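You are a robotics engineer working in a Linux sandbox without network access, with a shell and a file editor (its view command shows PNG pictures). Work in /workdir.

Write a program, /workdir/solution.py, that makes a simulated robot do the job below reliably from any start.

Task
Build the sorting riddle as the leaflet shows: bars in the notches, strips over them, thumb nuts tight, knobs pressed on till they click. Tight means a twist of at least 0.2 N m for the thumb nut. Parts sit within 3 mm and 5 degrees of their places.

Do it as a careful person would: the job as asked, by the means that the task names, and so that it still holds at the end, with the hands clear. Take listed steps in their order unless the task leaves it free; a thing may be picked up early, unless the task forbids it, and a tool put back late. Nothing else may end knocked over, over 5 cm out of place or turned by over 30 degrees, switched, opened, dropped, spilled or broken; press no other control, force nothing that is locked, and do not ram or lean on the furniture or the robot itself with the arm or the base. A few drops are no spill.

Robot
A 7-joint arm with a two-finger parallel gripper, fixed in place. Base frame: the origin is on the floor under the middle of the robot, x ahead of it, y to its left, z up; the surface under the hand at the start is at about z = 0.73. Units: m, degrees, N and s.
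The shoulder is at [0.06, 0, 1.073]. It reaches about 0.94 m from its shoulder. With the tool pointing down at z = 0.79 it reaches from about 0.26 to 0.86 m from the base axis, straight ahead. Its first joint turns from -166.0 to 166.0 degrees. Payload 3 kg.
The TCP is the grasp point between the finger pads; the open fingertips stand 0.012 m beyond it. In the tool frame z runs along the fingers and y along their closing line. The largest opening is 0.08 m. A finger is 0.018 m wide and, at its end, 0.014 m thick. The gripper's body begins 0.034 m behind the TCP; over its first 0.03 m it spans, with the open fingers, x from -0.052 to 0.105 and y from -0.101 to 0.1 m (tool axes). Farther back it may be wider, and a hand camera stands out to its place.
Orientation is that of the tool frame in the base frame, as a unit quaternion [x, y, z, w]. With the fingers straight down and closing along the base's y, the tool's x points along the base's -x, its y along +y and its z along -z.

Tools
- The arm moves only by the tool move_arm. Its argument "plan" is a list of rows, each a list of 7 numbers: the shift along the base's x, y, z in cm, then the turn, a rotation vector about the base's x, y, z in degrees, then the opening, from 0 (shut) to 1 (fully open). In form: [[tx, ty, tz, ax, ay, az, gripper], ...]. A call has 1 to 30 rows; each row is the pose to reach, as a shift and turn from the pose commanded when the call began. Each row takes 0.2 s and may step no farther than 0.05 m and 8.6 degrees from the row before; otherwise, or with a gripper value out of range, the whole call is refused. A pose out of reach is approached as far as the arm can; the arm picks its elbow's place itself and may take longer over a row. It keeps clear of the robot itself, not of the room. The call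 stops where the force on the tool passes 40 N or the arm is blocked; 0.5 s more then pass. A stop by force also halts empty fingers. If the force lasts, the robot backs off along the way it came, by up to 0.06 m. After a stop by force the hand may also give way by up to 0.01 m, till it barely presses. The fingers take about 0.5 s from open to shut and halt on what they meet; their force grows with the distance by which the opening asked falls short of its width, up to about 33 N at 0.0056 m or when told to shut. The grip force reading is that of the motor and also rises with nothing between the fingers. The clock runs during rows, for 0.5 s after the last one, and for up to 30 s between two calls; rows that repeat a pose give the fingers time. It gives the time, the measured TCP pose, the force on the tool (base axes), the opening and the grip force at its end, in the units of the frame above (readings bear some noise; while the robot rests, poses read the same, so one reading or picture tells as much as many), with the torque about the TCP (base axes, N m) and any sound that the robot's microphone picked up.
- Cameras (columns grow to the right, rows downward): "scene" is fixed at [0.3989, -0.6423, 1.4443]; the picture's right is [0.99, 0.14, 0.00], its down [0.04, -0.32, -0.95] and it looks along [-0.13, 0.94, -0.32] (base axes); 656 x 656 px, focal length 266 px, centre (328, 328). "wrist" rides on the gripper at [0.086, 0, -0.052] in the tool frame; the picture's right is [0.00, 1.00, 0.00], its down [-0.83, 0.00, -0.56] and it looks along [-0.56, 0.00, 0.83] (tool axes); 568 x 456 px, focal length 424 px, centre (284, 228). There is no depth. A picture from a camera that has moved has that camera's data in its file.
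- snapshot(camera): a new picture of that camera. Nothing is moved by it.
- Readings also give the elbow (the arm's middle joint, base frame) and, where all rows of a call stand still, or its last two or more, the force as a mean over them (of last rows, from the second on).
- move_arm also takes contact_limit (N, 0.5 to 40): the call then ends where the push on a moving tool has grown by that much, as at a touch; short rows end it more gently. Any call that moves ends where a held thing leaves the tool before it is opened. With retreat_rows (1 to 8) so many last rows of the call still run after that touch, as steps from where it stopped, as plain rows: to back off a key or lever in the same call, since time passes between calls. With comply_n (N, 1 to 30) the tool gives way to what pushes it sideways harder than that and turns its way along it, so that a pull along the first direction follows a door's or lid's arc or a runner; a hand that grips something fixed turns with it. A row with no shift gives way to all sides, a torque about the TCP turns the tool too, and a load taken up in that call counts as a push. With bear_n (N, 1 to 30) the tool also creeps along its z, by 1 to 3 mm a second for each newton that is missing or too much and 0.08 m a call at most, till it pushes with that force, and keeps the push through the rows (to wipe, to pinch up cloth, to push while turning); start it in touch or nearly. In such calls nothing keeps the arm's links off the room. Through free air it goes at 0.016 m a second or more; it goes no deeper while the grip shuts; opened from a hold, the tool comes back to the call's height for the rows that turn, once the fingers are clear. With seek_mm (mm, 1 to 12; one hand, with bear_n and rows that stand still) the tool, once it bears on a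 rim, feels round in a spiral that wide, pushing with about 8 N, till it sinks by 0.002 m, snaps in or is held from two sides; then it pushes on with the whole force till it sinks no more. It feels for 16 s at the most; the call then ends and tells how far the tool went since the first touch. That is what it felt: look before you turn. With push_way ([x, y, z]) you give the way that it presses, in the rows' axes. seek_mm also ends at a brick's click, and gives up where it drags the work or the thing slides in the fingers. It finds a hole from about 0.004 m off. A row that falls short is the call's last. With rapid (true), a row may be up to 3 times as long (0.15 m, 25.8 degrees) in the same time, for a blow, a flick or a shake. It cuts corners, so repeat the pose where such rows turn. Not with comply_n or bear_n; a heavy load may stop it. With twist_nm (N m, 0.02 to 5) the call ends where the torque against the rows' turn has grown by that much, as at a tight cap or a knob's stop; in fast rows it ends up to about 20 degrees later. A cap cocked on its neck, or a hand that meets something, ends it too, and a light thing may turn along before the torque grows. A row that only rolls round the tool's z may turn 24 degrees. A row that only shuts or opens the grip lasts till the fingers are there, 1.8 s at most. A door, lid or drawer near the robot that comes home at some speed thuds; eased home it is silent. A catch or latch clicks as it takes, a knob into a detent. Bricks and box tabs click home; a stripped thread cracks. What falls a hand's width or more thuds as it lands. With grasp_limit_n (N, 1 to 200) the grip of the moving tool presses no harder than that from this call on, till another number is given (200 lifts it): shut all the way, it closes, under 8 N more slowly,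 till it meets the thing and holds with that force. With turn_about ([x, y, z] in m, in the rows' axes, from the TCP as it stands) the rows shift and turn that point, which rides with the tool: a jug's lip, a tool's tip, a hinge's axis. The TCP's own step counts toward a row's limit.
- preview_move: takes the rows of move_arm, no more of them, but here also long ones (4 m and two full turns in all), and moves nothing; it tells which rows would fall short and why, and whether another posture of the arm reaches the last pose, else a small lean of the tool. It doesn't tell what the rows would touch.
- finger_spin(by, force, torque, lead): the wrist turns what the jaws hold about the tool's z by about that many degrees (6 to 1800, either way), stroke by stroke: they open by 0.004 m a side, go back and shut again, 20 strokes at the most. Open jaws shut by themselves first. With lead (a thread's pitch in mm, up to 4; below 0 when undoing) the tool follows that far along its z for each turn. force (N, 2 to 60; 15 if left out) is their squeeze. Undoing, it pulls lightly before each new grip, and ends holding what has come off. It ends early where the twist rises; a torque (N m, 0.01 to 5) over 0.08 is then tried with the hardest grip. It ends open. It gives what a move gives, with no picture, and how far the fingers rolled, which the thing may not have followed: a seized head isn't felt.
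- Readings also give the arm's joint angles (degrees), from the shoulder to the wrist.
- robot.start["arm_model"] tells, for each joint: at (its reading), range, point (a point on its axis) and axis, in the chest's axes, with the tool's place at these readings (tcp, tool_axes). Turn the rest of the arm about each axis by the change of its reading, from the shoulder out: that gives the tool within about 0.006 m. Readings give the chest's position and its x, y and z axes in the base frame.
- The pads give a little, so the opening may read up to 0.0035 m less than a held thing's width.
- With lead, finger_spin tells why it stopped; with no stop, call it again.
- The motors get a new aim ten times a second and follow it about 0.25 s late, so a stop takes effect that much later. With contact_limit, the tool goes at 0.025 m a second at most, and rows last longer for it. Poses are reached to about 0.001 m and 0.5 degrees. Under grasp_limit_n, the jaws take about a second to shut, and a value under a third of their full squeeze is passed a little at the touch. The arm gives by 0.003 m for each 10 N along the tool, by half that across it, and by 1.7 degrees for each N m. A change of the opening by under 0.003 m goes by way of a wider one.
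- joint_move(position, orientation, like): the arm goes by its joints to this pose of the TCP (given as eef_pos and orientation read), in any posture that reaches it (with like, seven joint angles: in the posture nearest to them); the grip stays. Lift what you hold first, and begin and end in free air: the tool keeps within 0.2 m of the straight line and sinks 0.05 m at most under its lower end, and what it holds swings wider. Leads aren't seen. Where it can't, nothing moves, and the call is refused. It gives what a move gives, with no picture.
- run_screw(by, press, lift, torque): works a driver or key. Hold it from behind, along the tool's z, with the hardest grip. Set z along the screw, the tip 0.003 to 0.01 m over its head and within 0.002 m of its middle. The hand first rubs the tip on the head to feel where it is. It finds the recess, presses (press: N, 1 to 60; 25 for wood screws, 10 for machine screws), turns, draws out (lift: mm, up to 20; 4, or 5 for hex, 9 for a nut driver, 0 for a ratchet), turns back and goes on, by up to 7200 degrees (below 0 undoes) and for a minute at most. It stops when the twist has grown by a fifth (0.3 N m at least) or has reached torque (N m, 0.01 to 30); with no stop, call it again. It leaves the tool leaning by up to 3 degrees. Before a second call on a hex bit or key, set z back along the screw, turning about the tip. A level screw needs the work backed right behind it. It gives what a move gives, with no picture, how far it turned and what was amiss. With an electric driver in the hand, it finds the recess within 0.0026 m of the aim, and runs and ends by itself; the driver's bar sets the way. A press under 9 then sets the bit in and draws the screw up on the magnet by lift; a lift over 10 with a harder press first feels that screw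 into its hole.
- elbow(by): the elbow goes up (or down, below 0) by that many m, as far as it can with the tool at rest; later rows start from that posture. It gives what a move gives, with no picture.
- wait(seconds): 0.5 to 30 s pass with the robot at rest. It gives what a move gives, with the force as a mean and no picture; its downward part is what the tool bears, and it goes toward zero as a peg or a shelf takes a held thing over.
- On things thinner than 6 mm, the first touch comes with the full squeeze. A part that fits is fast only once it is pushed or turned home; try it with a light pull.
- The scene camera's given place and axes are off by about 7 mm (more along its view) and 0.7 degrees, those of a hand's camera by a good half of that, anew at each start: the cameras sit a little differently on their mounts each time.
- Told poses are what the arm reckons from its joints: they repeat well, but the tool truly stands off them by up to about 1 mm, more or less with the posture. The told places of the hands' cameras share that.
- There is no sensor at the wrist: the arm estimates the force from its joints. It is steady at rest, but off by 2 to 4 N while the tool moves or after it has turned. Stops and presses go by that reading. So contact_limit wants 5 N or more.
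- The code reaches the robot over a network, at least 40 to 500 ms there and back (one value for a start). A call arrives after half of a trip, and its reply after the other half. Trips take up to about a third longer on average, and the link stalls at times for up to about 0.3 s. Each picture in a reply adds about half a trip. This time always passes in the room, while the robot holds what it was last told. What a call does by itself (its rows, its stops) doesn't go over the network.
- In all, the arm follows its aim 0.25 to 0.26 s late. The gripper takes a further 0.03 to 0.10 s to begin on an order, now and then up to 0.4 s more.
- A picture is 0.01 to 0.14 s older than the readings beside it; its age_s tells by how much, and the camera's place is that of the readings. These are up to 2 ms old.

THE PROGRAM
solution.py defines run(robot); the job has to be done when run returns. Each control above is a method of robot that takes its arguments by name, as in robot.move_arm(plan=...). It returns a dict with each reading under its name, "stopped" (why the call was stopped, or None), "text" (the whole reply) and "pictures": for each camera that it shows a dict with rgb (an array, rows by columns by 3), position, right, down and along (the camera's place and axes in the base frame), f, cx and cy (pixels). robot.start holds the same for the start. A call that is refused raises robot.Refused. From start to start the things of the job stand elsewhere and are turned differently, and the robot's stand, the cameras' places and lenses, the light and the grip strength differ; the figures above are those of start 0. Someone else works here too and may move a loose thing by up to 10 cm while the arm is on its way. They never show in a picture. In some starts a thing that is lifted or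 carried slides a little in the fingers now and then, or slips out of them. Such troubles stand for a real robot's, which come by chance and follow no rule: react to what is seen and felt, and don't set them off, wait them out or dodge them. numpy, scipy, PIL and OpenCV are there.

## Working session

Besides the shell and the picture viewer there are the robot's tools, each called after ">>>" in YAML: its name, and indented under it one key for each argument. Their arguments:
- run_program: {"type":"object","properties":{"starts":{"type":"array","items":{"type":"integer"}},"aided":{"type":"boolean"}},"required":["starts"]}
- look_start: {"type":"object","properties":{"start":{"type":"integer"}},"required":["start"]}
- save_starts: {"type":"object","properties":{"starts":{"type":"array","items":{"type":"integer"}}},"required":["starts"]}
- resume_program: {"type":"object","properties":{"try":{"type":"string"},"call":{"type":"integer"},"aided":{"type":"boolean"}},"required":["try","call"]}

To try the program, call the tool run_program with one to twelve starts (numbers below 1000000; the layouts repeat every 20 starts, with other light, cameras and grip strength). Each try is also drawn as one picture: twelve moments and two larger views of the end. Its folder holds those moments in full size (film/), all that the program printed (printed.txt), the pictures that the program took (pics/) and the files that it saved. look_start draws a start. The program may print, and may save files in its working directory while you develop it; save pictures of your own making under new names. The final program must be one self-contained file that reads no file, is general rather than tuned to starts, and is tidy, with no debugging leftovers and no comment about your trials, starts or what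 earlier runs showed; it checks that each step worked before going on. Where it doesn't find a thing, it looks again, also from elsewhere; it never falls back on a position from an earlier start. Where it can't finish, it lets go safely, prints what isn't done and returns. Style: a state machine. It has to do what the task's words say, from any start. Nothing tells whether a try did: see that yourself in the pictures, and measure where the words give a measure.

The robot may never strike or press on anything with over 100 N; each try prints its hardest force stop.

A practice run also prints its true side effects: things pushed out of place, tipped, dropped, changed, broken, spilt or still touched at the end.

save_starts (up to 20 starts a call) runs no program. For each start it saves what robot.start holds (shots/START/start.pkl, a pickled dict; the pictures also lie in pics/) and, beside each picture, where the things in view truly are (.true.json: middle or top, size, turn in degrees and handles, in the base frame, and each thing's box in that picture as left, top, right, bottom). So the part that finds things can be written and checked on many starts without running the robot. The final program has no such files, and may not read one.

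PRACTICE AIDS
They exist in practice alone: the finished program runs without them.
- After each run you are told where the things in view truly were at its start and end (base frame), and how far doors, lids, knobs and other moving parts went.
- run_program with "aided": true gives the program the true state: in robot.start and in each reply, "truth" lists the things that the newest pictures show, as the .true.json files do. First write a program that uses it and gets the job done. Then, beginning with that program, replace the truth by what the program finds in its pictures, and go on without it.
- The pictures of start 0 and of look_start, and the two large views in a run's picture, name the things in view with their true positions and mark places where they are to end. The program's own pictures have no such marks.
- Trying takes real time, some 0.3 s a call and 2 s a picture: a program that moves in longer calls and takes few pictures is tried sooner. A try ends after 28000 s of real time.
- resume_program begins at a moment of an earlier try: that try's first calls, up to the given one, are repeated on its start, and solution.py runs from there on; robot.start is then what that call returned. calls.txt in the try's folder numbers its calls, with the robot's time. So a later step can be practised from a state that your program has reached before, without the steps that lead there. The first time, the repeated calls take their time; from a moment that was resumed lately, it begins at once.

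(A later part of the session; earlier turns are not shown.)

```bash
cd /workdir && cat src/80_job.py | head -c 29000
```

```text
# ---------------------------------------------------------------- the job

STROKE_ROW = 22.5           # the roll of the wrist in one row of a stroke
THREAD_PITCH = 1 * MM
THREAD_LENGTH = 6.2 * MM    # from where a nut's thread takes to where it is seated
TIGHTENING_GRIP = 27        # N; the pads then slip at about twice the twist that counts as tight
FULL_GRIP = 200


class Job:
    """A state machine: each state is a method that returns the next state."""

    MOST_TROUBLES = 8       # for any one seat
    MOST_PICKS = 24

    def __init__(self, robot):
        self.arm = Arm(robot)
        self.eyes = Eyes(self.arm)
        self.bench = Bench()
        self.planner = Planner(self.arm, self.bench)
        self.seats = riddle_seats()
        self.table_views = []
        self.seat = None        # the seat being worked on
        self.part = None        # the part being worked with
        self.grip = None        # the grip planned on it
        self.held = None        # its pose in the tool's axes, while it is in the fingers
        self.around = None      # its turn in the seat
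        self.troubles, self.picks = Counter(), Counter()

    def run(self):
        state = self.survey
        try:
            while state is not None:
                try:
                    state = state()
                except (Trouble, self.arm.robot.Refused) as trouble:
                    self.note(trouble)
                    state = self.recover
            print("The riddle is built.")
        except GiveUp as reason:
            self.let_go()
            print(f"Gave up: {reason}. Not done: {', '.join(seat.name for seat in self.open_seats())}.")

    def note(self, trouble):
        print(f"{self.seat.name if self.seat else 'survey'}: {trouble}")
        self.troubles[self.seat] += 1
        if self.troubles[self.seat] > self.MOST_TROUBLES:
            raise GiveUp(trouble)

    def open_seats(self):
        filled = [part.seat for part in self.bench.parts]
        return [seat for seat in self.seats if seat not in filled]

    # ---- states: getting to know the table

    def survey(self):
        self.table_views = self.sweep(again=bool(self.troubles))
        self.eyes.learn_table_colour(self.table_views)
        found = self.eyes.sightings(self.table_views, FRAME_PATTERN, TABLE_Z + FRAME_TOP, least=0.45)
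        if not found:
            raise Trouble("the frame is not to be seen")
        self.bench.frame = raised(found[0], -FRAME_TOP)
        self.find_leaflet(self.table_views)
        return self.calibrate

    def calibrate(self):
        middle = apply(self.bench.frame, [0, 0, FRAME_TOP])
        views = self.look_round(middle, (-80, 10, 100, 180), 0.26)
        near = [view for view in self.table_views if view.shows(middle[None], (), 0.01)[0]]
        self.bench.frame, share = self.eyes.calibrate(views + near, self.bench.frame)
        if len(views) < 3 or share < 0.6:
            raise Trouble("the pictures of the frame do not agree")
        self.bench.level = self.bench.frame[2, 3]
        self.table_views += views
        for view in self.table_views:
            view.mount = self.eyes.mount
        self.find_leaflet(self.table_views)
        return self.take_stock

    def take_stock(self):
        for kind in (BAR, STRIP, NUT, KNOB):
            count = sum(seat.kind is kind for seat in self.seats)
            height = self.bench.level + kind.size[2] / 2 + (REST_HEIGHT if kind is BAR else 0)
            self.bench.parts += [Part(kind, found) for found in self.spot(kind, self.table_views, height, count)]
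        bars = [part.pose for part in self.bench.loose(BAR)]
        if bars:
            x, y, _ = np.mean([bar[:3, 3] for bar in bars], axis=0)
            self.bench.rest = shift(x, y, self.bench.level) @ turn(z=heading(bars[0][:, 0]))
        return self.choose

    # ---- states: fitting one part

    def choose(self):
        waiting = self.open_seats()
        if not waiting:
            return self.inspect
        self.seat, self.part = waiting[0], None
        loose = self.bench.loose(self.seat.kind)
        if not loose:
            return self.search
        self.picks[self.seat] += 1
        if self.picks[self.seat] > self.MOST_PICKS:
            raise GiveUp("the part cannot be taken up properly")
        self.grip = self.planner.grip(loose) or self.planner.clearing_grip(loose)
        self.part = self.grip.part if self.grip else loose[0]
        if self.grip is None:
            raise Trouble("no grip is in reach and clear")
        return self.pick

    def pick(self):
        grip, part = self.grip, self.part
        planned = grip.tool
        self.arm.opening = grip.jaws
        self.travel(raised(planned, 0.03))
        part.pose, share = measure([self.eyes.look()], part.kind, part.pose, self.lying_spread(part.kind),
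                                   self.bench.solids(but=part))
        if share < 0.45:
            raise Trouble("the part is not where it was")
        if distance(grip.tool, planned) > 4 * MM:
            return self.choose
        self.arm.move(raised(grip.tool, 0.02))
        if self.arm.move(grip.tool, step=0.005, contact_limit=7) and distance(self.arm.tcp, grip.tool) > 2 * MM:
            self.planner.failed_poses.append(grip.tool)
            raise Trouble("the fingers met something on the way down")
        self.held = inverse(self.arm.tcp) @ part.pose @ grip.around
        self.held[1, 3] = 0
        self.arm.grip(0, grasp_limit_n=FULL_GRIP)
        self.check_hold()
        return self.carry if self.is_fit_for_seat() else self.park

    def park(self):
        """Sets the part down in a free place, to be taken again with a plain grip."""
        for place in self.planner.free_places(self.part):
            tool = place @ inverse(self.held)
            if self.is_bare_table(place) and np.isfinite(self.planner.strain(tool, self.release_gap(), self.part)):
                break
        else:
            raise GiveUp("there is no free place to set the part down")
        self.travel(raised(tool, 0.012))
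        self.gauge_hold(self.eyes.look())
        tool = place @ inverse(self.held)
        self.arm.move(raised(tool, 0.008))
        self.arm.move(raised(tool, -0.004), step=0.002, contact_limit=5)
        self.release()
        self.part.pose = place
        return self.choose

    def carry(self):
        self.around = self.planner.turn_at_seat(self.seat, self.part, self.held)
        if self.around is None:
            return self.park
        self.travel(self.over_seat(self.seat.kind.hover))
        return self.line_up

    def line_up(self):
        """Measures the held part and the frame in one picture, and brings the one over the other."""
        for _ in range(3):
            view = self.eyes.look()
            self.gauge_hold(view)
            self.gauge_frame([view])
            offset, rotation = difference(self.arm.tcp, self.over_seat(self.seat.kind.hover))
            if np.linalg.norm(offset) < 2.5 * MM and np.linalg.norm(rotation) < 1.2:
                break
            self.arm.move(raised(self.arm.aim, max(offset[2], 0) + 0.003))
            self.arm.move(self.over_seat(self.seat.kind.hover))
        self.arm.settle(self.over_seat(self.seat.kind.hover - 4 * MM))
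        self.check_hold()
        return {BAR.name: self.lay_bar, STRIP.name: self.lay_strip,
                NUT.name: self.start_nut, KNOB.name: self.press_knob}[self.seat.kind.name]

    def lay_bar(self):
        """The fingers come to rest on the neighbours, and the bar drops into its notches from there."""
        if self.lower(2 * MM) > 13 * MM:
            raise Trouble("the bar met something above its notches")
        self.release()
        return self.check_seat

    def lay_strip(self):
        self.thread_on(12 * MM)
        if self.height_over_seat() > 2.5 * MM and self.lower(-2 * MM) > 2.5 * MM:
            raise Trouble("the strip did not go right down")
        self.release()
        return self.check_seat

    def start_nut(self):
        self.thread_on(THREAD_LENGTH + 2.3 * MM)
        axis = pose((self.arm.tcp @ self.held)[:3, 3])
        start = self.arm.aim
        self.arm.follow([raised(axis @ turn(z=-angle) @ inverse(axis) @ start, -THREAD_PITCH * angle / 360)
                         for angle in np.arange(7.5, 91, 7.5)])
        self.check_hold()
        self.part.rise = min(self.height_over_seat(), THREAD_LENGTH)
        self.part.pose, self.part.seat, self.held = axis, self.seat, None
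        return self.tighten

    def tighten(self):
        """Runs the nut down stroke by stroke, till the pads slip on it."""
        nut, jaws = self.part, self.release_gap()
        seated = (self.bench.frame @ nut.seat.place)[2, 3]
        to_go = 360 * nut.rise / THREAD_PITCH
        middle = shift(*nut.pose[:2, 3], seated + NUT.depth) @ turn(z=heading(self.arm.aim[:, 0]) + 180) @ DOWN
        back, on = self.planner.stroke_range(raised(middle, THREAD_LENGTH), jaws, nut)
        rows = np.arange(-back, min(on, 10 - back) + 1) * STROKE_ROW
        if len(rows) < 5:
            raise GiveUp("there is no room to turn the nut")

        def at(angle, left):
            return raised(middle, 0.5 * MM + THREAD_PITCH * max(left, 0) / 360) @ turn(z=angle)

        def stroke(begin, angles):
            """Opens, rolls back to the first of the angles, shuts and turns through the others."""
            returns = np.linspace(begin, angles[0], int(np.ceil(abs(begin - angles[0]) / STROKE_ROW - 0.01)) + 1)
            path = ([at(angle, to_go) for angle in (*returns, angles[0])]
                    + [at(angle, to_go - angle + angles[0]) for angle in angles])
            stopped = self.arm.follow(path, [jaws] * (len(returns) + 1) + [0] * len(angles),
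                                      grasp_limit_n=TIGHTENING_GRIP)
            if stopped or not self.grips(NUT):
                raise Trouble(f"the nut could not be turned ({stopped or 'the fingers missed it'})")

        def slips(angles):
            """Pads that slip ride up on the nut's corners; a nut that still turns cannot part them."""
            gaps = [self.arm.gap]
            for angle in angles:
                self.arm.follow([at(angle, 0)])
                gaps.append(self.arm.gap)
            return (gaps - np.minimum.accumulate(gaps)).max() > 0.9 * MM

        self.arm.grip(jaws)
        self.arm.move(at(0, to_go), step=0.01)
        angle = 0
        while not nut.tight:
            if to_go < -1500:
                raise Trouble("the nut does not come tight")
            stroke(angle, rows)
            angle, to_go = rows[-1], to_go - (rows[-1] - rows[0])
            nut.rise = THREAD_PITCH * max(to_go, 0) / 360
            if to_go < 0:
                stroke(angle, [angle - 3 * STROKE_ROW])
                nut.tight = slips(np.linspace(angle - 3 * STROKE_ROW, angle, 8)[1:])
        self.release()
        return self.check_seat

    def press_knob(self):
        self.arm.heard = ""
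        self.thread_on(6 * MM)
        for force in (14, 26):
            if "snap" not in self.arm.heard and "click" not in self.arm.heard:
                self.arm.move(raised(self.arm.aim, -0.012), step=0.001, contact_limit=force)
        if "snap" not in self.arm.heard and "click" not in self.arm.heard:
            raise Trouble("the knob did not click")
        self.release()
        return self.check_seat

    def check_seat(self):
        self.part.seat = self.seat
        views = [self.eyes.look()]
        self.gauge_frame(views)
        if not self.is_in_seat(self.part, views) and self.missing([self.part]):
            self.part.seat = None
            raise Trouble("it is not in its place")
        return self.feel_top

    def feel_top(self):
        """Feels with the shut fingertips whether the part is right down."""
        kind = self.seat.kind
        top = self.bench.frame @ self.seat.place @ shift(z=kind.size[2] / 2 + FINGERTIP)
        tool = self.fingertip_pose(top)
        self.travel(raised(tool, 0.016 + self.part.rise))
        self.arm.move(raised(tool, -0.004), step=0.003, contact_limit=5)
        excess = self.arm.tcp[2, 3] - top[2, 3]
        self.arm.move(raised(tool, 0.03))
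        if excess < 2.5 * MM and (kind is not NUT or self.part.tight):
            return self.choose
        if kind is NUT and excess < THREAD_LENGTH + 2.5 * MM:
            if self.part.tight:
                self.note("it is stuck too high on its stud")
            self.part.rise, self.part.tight = max(excess - 0.7 * MM, 0), False
            return self.tighten
        self.note(f"it stands {excess / MM:.1f} mm too high")
        if kind is BAR and self.troubles[self.seat] % 3:
            return self.nudge_bar
        self.part.seat = None
        return self.search

    def nudge_bar(self):
        """Sweeps a fingertip over both end walls, to push the bar off the one that it lies on."""
        for side in (1, -1):
            place = self.bench.frame @ self.seat.place
            start = self.fingertip_pose(place @ shift(side * 126 * MM, 0, 7 * MM + FINGERTIP))
            self.travel(raised(start, 0.025))
            self.arm.move(start, step=0.004, contact_limit=7)
            self.arm.move(displaced(start, -side * 14.7 * MM * place[:3, 0]), step=0.001, contact_limit=8)
            self.arm.move(raised(start, 0.03))
        return self.feel_top

    def inspect(self):
        """A last look at the whole riddle, which also leaves the hand well clear of it."""
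        for part in self.missing([part for part in self.bench.parts if part.seat]):
            self.seat, self.part, part.seat = part.seat, part, None
            raise Trouble("it is no longer in its place")
        return None

    # ---- states: when something went wrong

    def recover(self):
        if self.seat is None:
            self.bench.parts = []
            return self.survey
        if self.held is not None and self.grips(self.part.kind):
            self.arm.move(raised(self.arm.aim, 0.02))
            return self.carry if self.troubles[self.seat] % 3 and self.is_fit_for_seat() else self.park
        self.release()
        return self.check_seat if self.part is not None and self.part.seat else self.search

    def search(self):
        """Looks for the part round where it last was, then all over the table."""
        kind = (self.part or self.seat).kind
        if self.part in self.bench.parts:
            self.bench.parts.remove(self.part)
        lookouts = [lambda: self.sweep(), lambda: self.sweep(again=True)]
        if self.part is not None:
            point = np.append(self.part.pose[:2, 3], self.bench.level)
            lookouts.insert(0, lambda: self.look_round(point, (90, 0), 0.33))
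        for lookout in lookouts:
            views = lookout()
            for rise in (0, REST_HEIGHT, FRAME_TOP):
                for found in self.spot(kind, views, self.bench.level + kind.size[2] / 2 + rise, 9):
                    if all(distance(found, part.pose) > 0.012 for part in self.bench.parts if part.kind is kind):
                        self.bench.parts.append(Part(kind, found))
                        return self.choose
        raise GiveUp(f"no {kind.name} is to be found")

    # ---- moving

    def travel(self, target):
        path = self.planner.route(target, self.part, self.held)
        if path is None:
            self.planner.failed_poses.append(target)
            raise Trouble("there is no clear path")
        stopped = self.arm.follow(path)
        if self.held is not None:
            self.check_hold()
        if stopped or distance(self.arm.tcp, target) > 4 * MM:
            self.planner.failed_poses.append(target)
            raise Trouble(f"the arm did not get there ({stopped or 'out of reach'})")

    def fingertip_pose(self, where):
        """Shuts the fingers on the way from here on, and gives the easier of two poses that point them down."""
        self.arm.opening = 0
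        return min((where @ turn(z=angle) @ DOWN for angle in (0, 180)),
                   key=lambda tool: self.planner.strain(raised(tool, 0.01), 0, self.part)
                   + abs(self.arm.spin(tool) - self.arm.spin(self.arm.aim)) / 50)

    def over_seat(self, height):
        return raised(self.bench.frame @ self.seat.place @ self.around @ inverse(self.held), height)

    def height_over_seat(self):
        return self.arm.tcp[2, 3] - self.over_seat(0)[2, 3]

    def lower(self, height):
        """Lowers the held part straight towards its seat till it touches. Returns how high it ends."""
        self.arm.move(raised(self.arm.aim, height - self.height_over_seat()), step=0.002, contact_limit=5)
        self.check_hold()
        return self.height_over_seat()

    def thread_on(self, height):
        """Lowers the held part over its stud or peg, to below a height."""
        if self.lower(-2 * MM) > height:
            self.arm.seek()
            self.check_hold()
        if self.height_over_seat() > height:
            raise Trouble("the hole did not find its pin")

    def grips(self, kind):
        return -3.5 * MM < self.arm.gap - kind.size[1] < 3 * MM

    def is_fit_for_seat(self):
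        """Whether the part is held well enough to be fitted, not merely to be moved."""
        kind = self.part.kind
        if kind is not self.seat.kind:
            return False
        if kind.long:
            return self.held[0, 3] + kind.size[0] / 2 > (15 if kind is BAR else 35) * MM
        return tilt(DOWN @ self.held) < 5 and self.held[2, 3] < kind.depth + 3 * MM

    def check_hold(self):
        if not self.grips(self.part.kind):
            raise Trouble("the part is not in the fingers")

    def release_gap(self):
        return (self.part or self.seat).kind.size[1] + 8 * MM

    def release(self):
        """Opens the fingers and lifts them off the part."""
        if self.held is not None:
            self.part.pose = self.arm.tcp @ self.held
            self.arm.move(raised(self.arm.aim, max(self.arm.tcp[2, 3] - self.arm.aim[2, 3], 0)))
        self.arm.grip(max(self.release_gap(), self.arm.gap))
        self.held = None
        self.arm.move(raised(self.arm.aim, 0.035))

    def let_go(self):
        """Sets down whatever is held, and lifts the hand clear."""
        try:
            if self.held is not None and self.grips(self.part.kind):
                self.park()
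        except (Trouble, GiveUp):
            self.arm.move(raised(self.arm.aim, -0.15), step=0.005, contact_limit=6)
        if self.seat is not None:
            self.release()

    # ---- looking

    def sweep(self, again=False):
        """Pictures of all the table in reach; the second time, from other places."""
        azimuths = np.arange(-55, 96, 25) + 12 * again
        if self.arm.polar(self.arm.aim)[0] > azimuths.mean():
            azimuths = azimuths[::-1]
        views = []
        for azimuth in azimuths:
            self.travel(self.arm.from_polar(azimuth, 0.56 if again else 0.53, 1.17, lean_y=12 if again else 21))
            views.append(self.eyes.look())
        return views

    def look_round(self, point, spins, away):
        """Pictures of a point from several sides."""
        if abs(self.arm.spin(self.arm.aim) - spins[0]) > abs(self.arm.spin(self.arm.aim) - spins[-1]):
            spins = spins[::-1]
        views = []
        for spin in spins:
            tool = self.planner.viewpoint(point, spin, self.eyes.mount, away)
            if tool is not None:
                self.travel(tool)
                views.append(self.eyes.look())
        if not views:
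            raise Trouble("there is no place to look from")
        return views

    def find_leaflet(self, views):
        for found in self.eyes.sightings(views, LEAFLET_PATTERN, self.bench.level, count=6, least=0.2):
            aside, ahead, _ = apply(inverse(found), self.bench.frame[:3, 3])
            if abs(aside) < 0.35 and -0.4 < ahead < -0.1:
                board = found @ LEAFLET_LEAN
                self.bench.leaflet, _ = refine(views, lambda eye: LEAFLET_EDGES, board, (15, 4, 7, 1, 1, 1.5),
                                               (14, 7, 3), [(self.bench.frame, FRAME_SOLID)])
                return
        raise Trouble("the leaflet is not to be seen")

    def lying_spread(self, kind):
        return (4, 2.5, 0.4, 0.2, 0.2, 2) if kind.long else (2, 2, 0.4, 0.2, 0.2, 0)

    def spot(self, kind, views, height, count):
        """The poses of parts of a kind that lie with their middles at a height."""
        covers = self.bench.fixtures()[:2]
        found = []
        for guess in self.eyes.sightings(views, kind.pattern, height, covers, count + 2, least=0.2):
            fitted, share = measure(views, kind, guess, self.lying_spread(kind), covers)
            if (share > 0.5 and self.eyes.colour_share(views, kind, fitted, covers) > 0.5
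                    and all(distance(fitted, other) > 0.9 * kind.size[1] for other in found)):
                found.append(fitted)
        return found[:count]

    def is_bare_table(self, place):
        y, x = np.mgrid[-50:51:10, -50:51:10] * MM
        x = x * (1 + self.part.kind.size[0] / 0.1)
        points = apply(place, np.dstack([x, y, np.full_like(x, -self.part.kind.size[2] / 2)]))
        return self.eyes.evidence(self.table_views, "table", points).min() > 0

    def gauge_hold(self, view):
        """Measures how the part sits in the fingers: as it did, or slid and tipped between the pads."""
        self.check_hold()
        kind = self.part.kind
        roll, yaw = (0, 0.5) if kind.long else (0.3, 0)
        found, share = measure([view], kind, view.tool @ self.held, (1 + kind.long, 0.8, 0.3, roll, 0.3, yaw))
        if share < (0.92 if kind.long else 0.8):
            tips = [shift(z=kind.depth + drop) @ turn(y=pitch) @ shift(z=-kind.depth)
                    for pitch in range(-12, 13, 3) for drop in (0, 4 * MM)]
            slid = max((measure([view], kind, view.tool @ tip @ self.held, (2, 0.8, 1, roll, 1.5, yaw))
                        for tip in tips), key=lambda result: result[1])
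            if slid[1] > share + 0.06:
                found, share = slid
        if share > 0.35:
            self.held = inverse(view.tool) @ found
        self.part.pose = view.tool @ self.held

    def gauge_frame(self, views):
        """Measures the frame anew: it has some play in its battens, and the arm's errors vary."""
        self.bench.follow_frame()
        covers = [(part.pose, part.kind.solid) for part in self.bench.parts]
        guess = raised(self.bench.frame, self.bench.level - self.bench.frame[2, 3])
        guess = scan(views, frame_outline, guess, LEVEL_GRID * 1.3 * MM, covers)
        frame, share = refine(views, frame_outline, guess, (1, 1, 0.2, 0, 0, 0.3), (6, 3, 2), covers)
        if share > 0.4:
            self.bench.frame = frame
        self.bench.follow_frame()

    def is_in_seat(self, part, views):
        found, share = measure(views, part.kind, part.pose, (0.5, 0.6, 0.5, 0, 0.2, 0.2 * part.kind.long),
                               self.bench.solids(but=part))
        return share > 0.55 and np.linalg.norm((found - part.pose)[:2, 3]) < 3 * MM

    def missing(self, parts):
        """Those of some fitted parts that are not seen in their seats, from two sides or from two more."""
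        for spins in ((90, 0), (-50, 140)):
            if parts:
                views = self.look_round(apply(self.bench.frame, [0, 0, FRAME_TOP]), spins, 0.27)
                self.gauge_frame(views)
                parts = [part for part in parts if not self.is_in_seat(part, views)]
        return parts


def run(robot):
    Job(robot).run()
```

```bash
cd /workdir && cat src/40_camera.py src/50_shapes.py
```

```text
# ---------------------------------------------------------------- pictures

NOMINAL_MOUNT = shift(0.0864, 0, -0.0512) @ turn(y=-34.24) @ turn(z=90)

# Tests on log ratios to the table's colour: red over green, blue over green, brightness.
COLOURS = {
    "table": lambda red, blue, light: (abs(red) < 0.13) & (abs(blue) < 0.13),
    "wood": lambda red, blue, light: (red > 0.3) & (red < 0.7) & (blue < -0.08) & (blue > -0.6) & (light > -0.3),
    "pale": lambda red, blue, light: (red > 0.1) & (red < 0.4) & (blue > 0) & (blue < 0.35) & (light > 0.1),
    "blue": lambda red, blue, light: (red < 0.1) & (blue > 0.33),
    "brass": lambda red, blue, light: (red > 0.05) & (blue < -0.1 - np.minimum(1.1 * red, 0.55)),
    "red": lambda red, blue, light: (red > 0.7) & (blue > -0.05),
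}


class View:
    """A picture of the hand camera, with the tool's pose, the camera's mount and the jaws' gap."""

    def __init__(self, picture, tool, mount, gap):
        self.rgb = picture["rgb"].astype(np.float32)
        self.size = np.array(self.rgb.shape[1::-1])
        self.focal = picture["f"]
        self.centre = np.array([picture["cx"], picture["cy"]]) - 0.5
        self.tool, self.mount, self.gap = tool, mount, gap

    @property
    def pose(self):
        return self.tool @ self.mount

    def pixels(self, points):
        """Projects points that are given in the camera's axes."""
        return points[..., :2] / np.maximum(points[..., 2:], 1e-3) * self.focal + self.centre

    def project(self, points):
        return self.pixels(apply(inverse(self.pose), points))

    def on_level(self, pixels, height):
        """Where the rays through pixels meet a level plane."""
        flat = (np.asarray(pixels, float) - self.centre) / self.focal
        rays = np.concatenate([flat, np.ones_like(flat[..., :1])], -1) @ self.pose[:3, :3].T
        eye = self.pose[:3, 3]
        return eye + rays * ((height - eye[2]) / np.minimum(rays[..., 2:], -1e-3))

    def shows(self, points, covers, finger_margin):
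        """Which points are in the picture, and behind neither a finger nor a cover (pose, boxes)."""
        pixels = self.project(points)
        seen = (pixels > 2).all(1) & (pixels < self.size - 3).all(1)
        for where, solid, margin in [(self.tool, finger_boxes(self.gap), finger_margin),
                                     *[(*cover, 0.5 * MM) for cover in covers]]:
            local = inverse(where)
            seen[seen] = ~hidden(apply(local, points[seen]), apply(local, self.pose[:3, 3]), solid, margin)
        return seen

    def sample(self, pixels):
        return cv2.remap(self.rgb, pixels.astype(np.float32), None, cv2.INTER_CUBIC, borderMode=cv2.BORDER_REPLICATE)

    def edge_pixels(self, points, directions):
        """The pixels and the normals of edge points that are given in the camera's axes."""
        pixels = self.pixels(points)
        along = self.pixels(points + directions * 0.1 * MM) - pixels
        return pixels, unit(along[..., ::-1] * [1, -1] + 1e-9)

    def trace(self, pixels, normals, reach):
        """The strongest step of colour along each normal: its offset, and whether there is one."""
        offsets = np.arange(-reach - 1, reach + 1.25, 0.5)
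        along = normals[:, ::-1] * [1, -1]
        profile = np.mean([self.sample((pixels + along * slide)[:, None] + normals[:, None] * offsets[:, None])
                           for slide in (-1.5, -0.5, 0.5, 1.5)], axis=0)
        steps = np.linalg.norm(profile[:, 2:] - profile[:, :-2], axis=2)
        offsets = offsets[2:-2]
        left, middle, right = steps[:, :-2], steps[:, 1:-1], steps[:, 2:]
        peaks = np.where((middle >= left) & (middle >= right), middle, 0)
        best = (peaks * (1 - 0.5 * (offsets / reach) ** 2)).argmax(1)
        left, middle, right, peaks = (v[np.arange(len(best)), best] for v in (left, middle, right, peaks))
        between = 0.5 * (left - right) / np.minimum(left - 2 * middle + right, -1e-6)
        return offsets[best] + 0.5 * np.clip(between, -1, 1), peaks > 6


def fit(views, outline, place, spread, reaches, covers=()):
    """Fits a thing's outline to the edges in pictures, searching as many pixels as the reaches say.

    outline(eye) gives edge points and their directions in the thing's axes. place(x, view)
    gives the thing's pose in the camera's axes for the unknowns x, which start at 0 and are
    expected within spread. Returns x and the share of the outline that lies on an edge.
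    """
    scaled, share = np.zeros(len(spread)), 0.0
    for reach in reaches:
        matches, expected = [], 0
        for view in views:
            placed = place(scaled * spread, view)
            points, directions = outline(inverse(placed)[:3, 3])
            seen = view.shows(apply(view.pose @ placed, points), covers, (0.5 + 0.1 * reach) * MM)
            if not seen.any():
                continue
            points = points[seen]
            pixels, normals = view.edge_pixels(apply(placed, points), directions[seen] @ placed[:3, :3].T)
            offsets, found = view.trace(pixels, normals, reach)
            slack = 0.9 + 0.2 * MM * view.focal / apply(placed, points)[:, 2]
            matches.append((view, points[found], (pixels + normals * offsets[:, None])[found],
                            normals[found] / slack[found, None]))
            expected += len(points)
        count = sum(len(match[1]) for match in matches)
        if count < 10:
            return scaled * spread, 0.0
        scale, weight = max(reach / 7, 0.35), min(np.sqrt(25 * len(matches) / count), 1)

        def misses(x):
            return np.concatenate([((view.pixels(apply(place(x * spread, view), points)) - edges) * normals).sum(1)
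                                   for view, points, edges, normals in matches])

        def costs(x):
            miss = misses(x) / scale
            return np.concatenate([weight * np.sign(miss) * np.sqrt(np.log1p(miss ** 2)), x])

        scaled = least_squares(costs, scaled, method="lm", max_nfev=25 * len(spread), ftol=1e-5).x
        share = (np.abs(misses(scaled)) < 1).sum() / expected
    return scaled * spread, share


def nudge(x):
    """The pose for a shift in mm and a rotation vector."""
    return shift(*x[:3] * MM) @ turn(*x[3:])


def refine(views, outline, guess, spread, reaches, covers=()):
    """A thing's pose, fitted from a guess that is off by about spread (mm and degrees, its own axes)."""
    x, share = fit(views, outline, lambda x, view: inverse(view.pose) @ guess @ nudge(x),
                   np.array(spread, float), reaches, covers)
    return guess @ nudge(x), share


def scan(views, outline, guess, offsets, covers=()):
    """A thing's pose after the one of some shifts (its own axes) that lays its outline on the most edges."""
    scores = np.zeros(len(offsets))
    for view in views:
        placed = inverse(view.pose) @ guess
        points, directions = outline(inverse(placed)[:3, 3])
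        seen = view.shows(apply(guess, points), covers, 1.5 * MM)
        if seen.any():
            pixels, normals = view.edge_pixels(apply(placed, points[seen] + offsets[:, None]),
                                               directions[seen] @ placed[:3, :3].T)
            steps = np.linalg.norm(view.sample(pixels + 1.5 * normals) - view.sample(pixels - 1.5 * normals), axis=2)
            scores += np.tanh(steps / 40).sum(1)
    return guess @ shift(*offsets[(scores - np.linalg.norm(offsets, axis=1) / (5 * MM)).argmax()])


class Pattern(NamedTuple):
    """How a thing looks from above: rectangles (x0, x1, y0, y1 in mm) of a colour within a plain surround."""
    colour: str
    patches: list
    surround: tuple
    yaws: range
    cell: float = 2 * MM

    def covers(self, rectangle, x, y):
        x0, x1, y0, y1 = np.multiply(rectangle, MM)
        return (x >= x0) & (x <= x1) & (y >= y0) & (y <= y1)

    @property
    def radius(self):
        return np.hypot(max(np.abs(self.surround[:2])), max(np.abs(self.surround[2:]))) * MM

    def stencil(self, yaw):
        half = int(self.radius / self.cell)
        y, x = np.mgrid[-half:half + 1, -half:half + 1] * self.cell
        x, y, _ = apply(turn(z=-yaw), np.stack([x, y, 0 * x], -1)).transpose(2, 0, 1)
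        on = np.any([self.covers(patch, x, y) for patch in self.patches], axis=0)
        off = self.covers(self.surround, x, y) & ~on
        return (on / on.sum() - off / off.sum()).astype(np.float32) / 2


# ---------------------------------------------------------------- shapes (given in mm)

def edges(*segments):
    """Points and directions along straight edges, each given as start, end and count."""
    points = [np.linspace(start, end, count) for start, end, count in segments]
    directions = [np.tile(unit(np.subtract(end, start)), (count, 1)) for start, end, count in segments]
    return np.vstack(points) * MM, np.vstack(directions)


def ring(radius, z, x=0.0):
    """Points and directions of a level circle."""
    count = int(12 + 3 * radius)
    angles = (np.arange(count) + 0.5) * 2 * np.pi / count
    cos, sin, zero = np.cos(angles), np.sin(angles), np.zeros(count)
    return np.c_[x + radius * cos, radius * sin, zero + z] * MM, np.c_[-sin, cos, zero]


def joined(*outlines):
    return tuple(np.vstack(part) for part in zip(*outlines))


def only(outline, keep):
    return outline[0][keep], outline[1][keep]


def joined_outline(*outlines):
    return lambda eye: joined(*[outline(eye) for outline in outlines])


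def placed_outline(outline, where):
    """The outline function of a shape that stands at a pose."""
    def moved(eye):
        points, directions = outline(apply(inverse(where), eye))
        return apply(where, points), directions @ where[:3, :3].T
    return moved


def boxy_outline(all_edges, solid):
    """The outline function of a shape made of boxes."""
    return lambda eye: only(all_edges, ~hidden(all_edges[0], eye, solid, -0.5 * MM))


def turned_outline(profile, creases=()):
    """The outline function of a shape turned about z, from (radius, z) corners, bottom to top.

    The corners named as creases also show where both their faces do, and count as often as named.
    """
    corners = np.array([(0, profile[0][1]), *profile, (0, profile[-1][1])], float)
    normals = unit(np.diff(corners, axis=0)[:, ::-1] * [1, -1])

    def outline(eye):
        eye_radius, eye_z = np.hypot(*eye[:2]) / MM, eye[2] / MM
        pieces = []
        for corner, below, above in zip(corners[1:], normals, normals[1:]):
            points, directions = ring(*corner)
            sight = np.c_[points[:, :2] @ eye[:2] / (corner[0] * MM ** 2), np.full(len(points), eye_z)] - corner
            faces_seen = (sight @ below > 0).astype(int) + (sight @ above > 0)
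            pieces += [only((points, directions), faces_seen == faces)
                       for faces in [1] + [2] * creases.count(tuple(corner))]
        for low, high, (outward, upward) in zip(corners, corners[1:], normals):
            bound = outward * low[0] - upward * (eye_z - low[1])
            if abs(bound) < outward * eye_radius:
                for side in (1, -1):
                    around = turn(z=heading(eye) + side * np.degrees(np.arccos(bound / outward / eye_radius)))
                    ends = apply(around, np.insert([0.97 * low + 0.03 * high, 0.03 * low + 0.97 * high], 1, 0, 1))
                    pieces.append(edges((*ends, int(1.5 * np.sqrt(np.linalg.norm(high - low)) ** 1.2) + 1)))
        points, directions = joined(*pieces)
        ray = points[:, None] / MM + unit(eye - points)[:, None] * np.arange(1.5, 36, 1.5)[:, None]
        radii = np.interp(ray[..., 2], corners[:, 1], corners[:, 0], left=0, right=0)
        return only((points, directions), (np.hypot(ray[..., 0], ray[..., 1]) > radii - 0.3).all(1))

    return outline


def turned_solid(*steps):
    """Boxes that roughly fill upright cylinders, each given as radius, lowest and highest z."""
    return boxes(*[((-x * radius, -y * radius, low), (x * radius, y * radius, high))
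                   for radius, low, high in steps for x, y in ((1, 0.4), (0.8, 0.8), (0.4, 1))])


SIGNS = list(itertools.product((1, -1), repeat=2))

# The frame: its origin is on the table, and its x runs along the bars.
FRAME_TOP = 35 * MM
FRAME_SOLID = boxes(*[box for s in (1, -1) for box in (
    ((-112, s * 75, 0), (112, s * 95, 35)),                                             # rail
    ((s * 88, -95, 0), (s * 112, 95, 25)),                                              # end piece
    ((s * 104, -95, 0), (s * 112, 95, 35)),
    ((s * 88, 65.3, 0), (s * 112, 95, 35)),
    ((s * 88, -65.3, 0), (s * 112, -95, 35)),
    *[((s * 88, y - 4.7, 0), (s * 112, y + 4.7, 32.5)) for y in range(-50, 51, 20)],    # teeth
    *[((s * 88, y - 2.1, 0), (s * 112, y + 2.1, 35)) for y in range(-50, 51, 20)],
    ((-83, s * 95, 0), (83, s * 116, 14)),                                              # battens
    ((s * 112, -70, 0), (s * 133, 70, 14)),
    ((-5, s * 80, 35), (5, s * 90, 49)),                                                # peg, with a margin
    ((s * 95, 80, 35), (s * 105, 90, 55)),                                              # studs, likewise
    ((s * 95, -80, 35), (s * 105, -90, 55)))])
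FRAME_RIM = edges(*[edge for s in (1, -1) for edge in (
    ((-86, s * 94.7, 34.7), (86, s * 94.7, 34.7), 56),
    ((90, s * 95, 35), (110, s * 95, 35), 8),
    ((-90, s * 95, 35), (-110, s * 95, 35), 8),
    ((s * 112, -93, 35), (s * 112, 93, 35), 62),
    ((-86, s * 75.3, 34.7), (86, s * 75.3, 34.7), 56),
    ((-84, s * 75, 0), (84, s * 75, 0), 20),
    ((s * 88, -71, 0), (s * 88, 71, 0), 20))])
FRAME_DETAIL = edges(*[edge for s, t in SIGNS for edge in (
    ((s * 112, t * 95, 3), (s * 112, t * 95, 32), 8),
    *[((s * 104, y + t, 35), (s * 104, y + 3 * t, 35), 2) for y in range(-60, 61, 20)],
    *[((s * 88, y + t, 25), (s * 88, y + 3 * t, 25), 2) for y in range(-60, 61, 20)],
    *[((s * 91, y + t * 7.9, 35), (s * 101, y + t * 7.9, 35), 3) for y in range(-60, 61, 20)],
    *[((s * 91, y + t * 5.3, 32.5), (s * 101, y + t * 5.3, 32.5), 3) for y in range(-60, 61, 20)])])
stud_outline = turned_outline([(2.85, 35), (2.85, 53), (2, 55)], creases=[(2, 55)])
peg_outline = turned_outline([(2.85, 35), (2.85, 47), (1.7, 49)], creases=[(1.7, 49)])
frame_rim = boxy_outline(FRAME_RIM, FRAME_SOLID)
frame_outline = joined_outline(boxy_outline(joined(FRAME_RIM, FRAME_DETAIL), FRAME_SOLID),
                               *[placed_outline(stud_outline, shift(s * 100 * MM, t * 85 * MM)) for s, t in SIGNS],
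                               *[placed_outline(peg_outline, shift(y=s * 85 * MM)) for s in (1, -1)])
FRAME_PATTERN = Pattern("wood", [(-112, 112, 75, 95), (-112, 112, -95, -75), (88, 112, -95, 95), (-112, -88, -95, 95)],
                        (-125, 125, -108, 108), range(0, 180, 3), 3 * MM)

# The leaflet: its origin is the middle of its lower edge; y runs up the board, which leans back.
LEAFLET_LEAN = turn(x=60)
LEAFLET_SOLID = boxes(((-215, -60, -200), (215, 300, 1)))
LEAFLET_EDGES = edges(((-205, 0, 0), (205, 0, 0), 60), *[((x, 5, 0), (x, 290, 0), 40) for x in (-210, 210)])
LEAFLET_PATTERN = Pattern("pale", [(-210, 210, 0, 50)], (-250, 250, -40, 50), range(0, 360, 3), 5 * MM)

# The bars' rest: its origin is on the table, and its x runs along the bars.
REST_SOLID = boxes(((-75, -122, 0), (75, 122, 8)), *[((s * 60, -122, 0), (s * 70, 122, 22)) for s in (1, -1)])
REST_HEIGHT = 18 * MM


class Kind(NamedTuple):
    """A kind of part. Its origin is its middle; a long part lies along x, a round one stands along z."""
    name: str
    size: np.ndarray
    outline: Callable
    solid: np.ndarray
    pattern: Pattern
    depth: float        # how far its middle lies beyond the TCP when it is held
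    hover: float        # how high over its seat it is lined up

    @property
    def long(self):
        return self.size[0] > 2 * self.size[1]

    @property
    def ends(self):
        return np.outer([-0.5, 0.5], [self.size[0], 0, 0] if self.long else [0, 0, self.size[2]])


STRIP_SOLID = boxes(((-95, -12, -5), (95, 12, 5)))
STRIP_EDGES = joined(edges(*[edge for s, t in SIGNS for edge in (
    ((-93, s * 12, t * 5), (93, s * 12, t * 5), 60),
    ((s * 95, -10.5, t * 5), (s * 95, 10.5, t * 5), 10))]))

BAR = Kind("bar", np.array([206, 10, 10]) * MM,
           placed_outline(turned_outline([(4, -103), (5, -102), (5, 102), (4, 103)],
                                         creases=[(5, -102), (5, 102)] + 3 * [(4, -103), (4, 103)]), turn(y=90)),
           boxes(((-103, -5, -3), (103, 5, 3)), ((-103, -3, -5), (103, 3, 5))),
           Pattern("pale", [(-103, 103, -4, 4)], (-115, 115, -14, 14), range(0, 180, 2)), 8 * MM, 22 * MM)
STRIP = Kind("clamp strip", np.array([190, 24, 10]) * MM,
             boxy_outline(STRIP_EDGES, STRIP_SOLID), STRIP_SOLID,
             Pattern("blue", [(-95, 95, -12, 12)], (-107, 107, -22, 22), range(0, 180, 2)), 10 * MM, 26 * MM)
NUT = Kind("thumb nut", np.array([26, 26, 15]) * MM,
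           turned_outline([(7, -7.5), (7, -2.5), (13.6, -2.5), (13.6, 7), (13.2, 7.5), (3, 7.5)],
                          creases=[(13.2, 7.5), (3, 7.5)]),
           turned_solid((13, -7.5, 7.5)),
           Pattern("brass", [(-11, 11, -11, 11)], (-21, 21, -21, 21), range(1)), 7.5 * MM, 21 * MM)
KNOB = Kind("knob", np.array([28, 28, 34]) * MM,
            turned_outline([(9.1, -17), (9.1, -1), (13.9, 3), (13.9, 14), (12.9, 16), (10.9, 17)]),
            turned_solid((9.5, -17, 0), (14, 0, 17)),
            Pattern("red", [(-12, 12, -12, 12)], (-24, 24, -24, 24), range(1)), 12 * MM, 25 * MM)


@dataclass(eq=False)
class Seat:
    """A part's place in the riddle, in the frame's axes."""
    kind: Kind
    place: np.ndarray
    name: str


@dataclass(eq=False)
class Part:
    kind: Kind
    pose: np.ndarray
    seat: Optional[Seat] = None
    rise: float = 0.0   # how far a nut that is on its stud has still to be run down
    tight: bool = False


def riddle_seats():
    """All places, in the leaflet's order."""
    places = [(BAR, [shift(0, y * MM, 30 * MM) for y in range(-60, 61, 20)]),
              (STRIP, [shift(s * 100 * MM, 0, 40 * MM) @ turn(z=90) for s in (1, -1)]),
              (NUT, [shift(s * 100 * MM, t * 85 * MM, 52.8 * MM) for s, t in ((1, 1), (-1, -1), (1, -1), (-1, 1))]),
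              (KNOB, [shift(0, s * 85 * MM, 52.3 * MM) for s in (1, -1)])]
    return [Seat(kind, place, f"{kind.name} {number}")
            for kind, poses in places for number, place in enumerate(poses, 1)]
```

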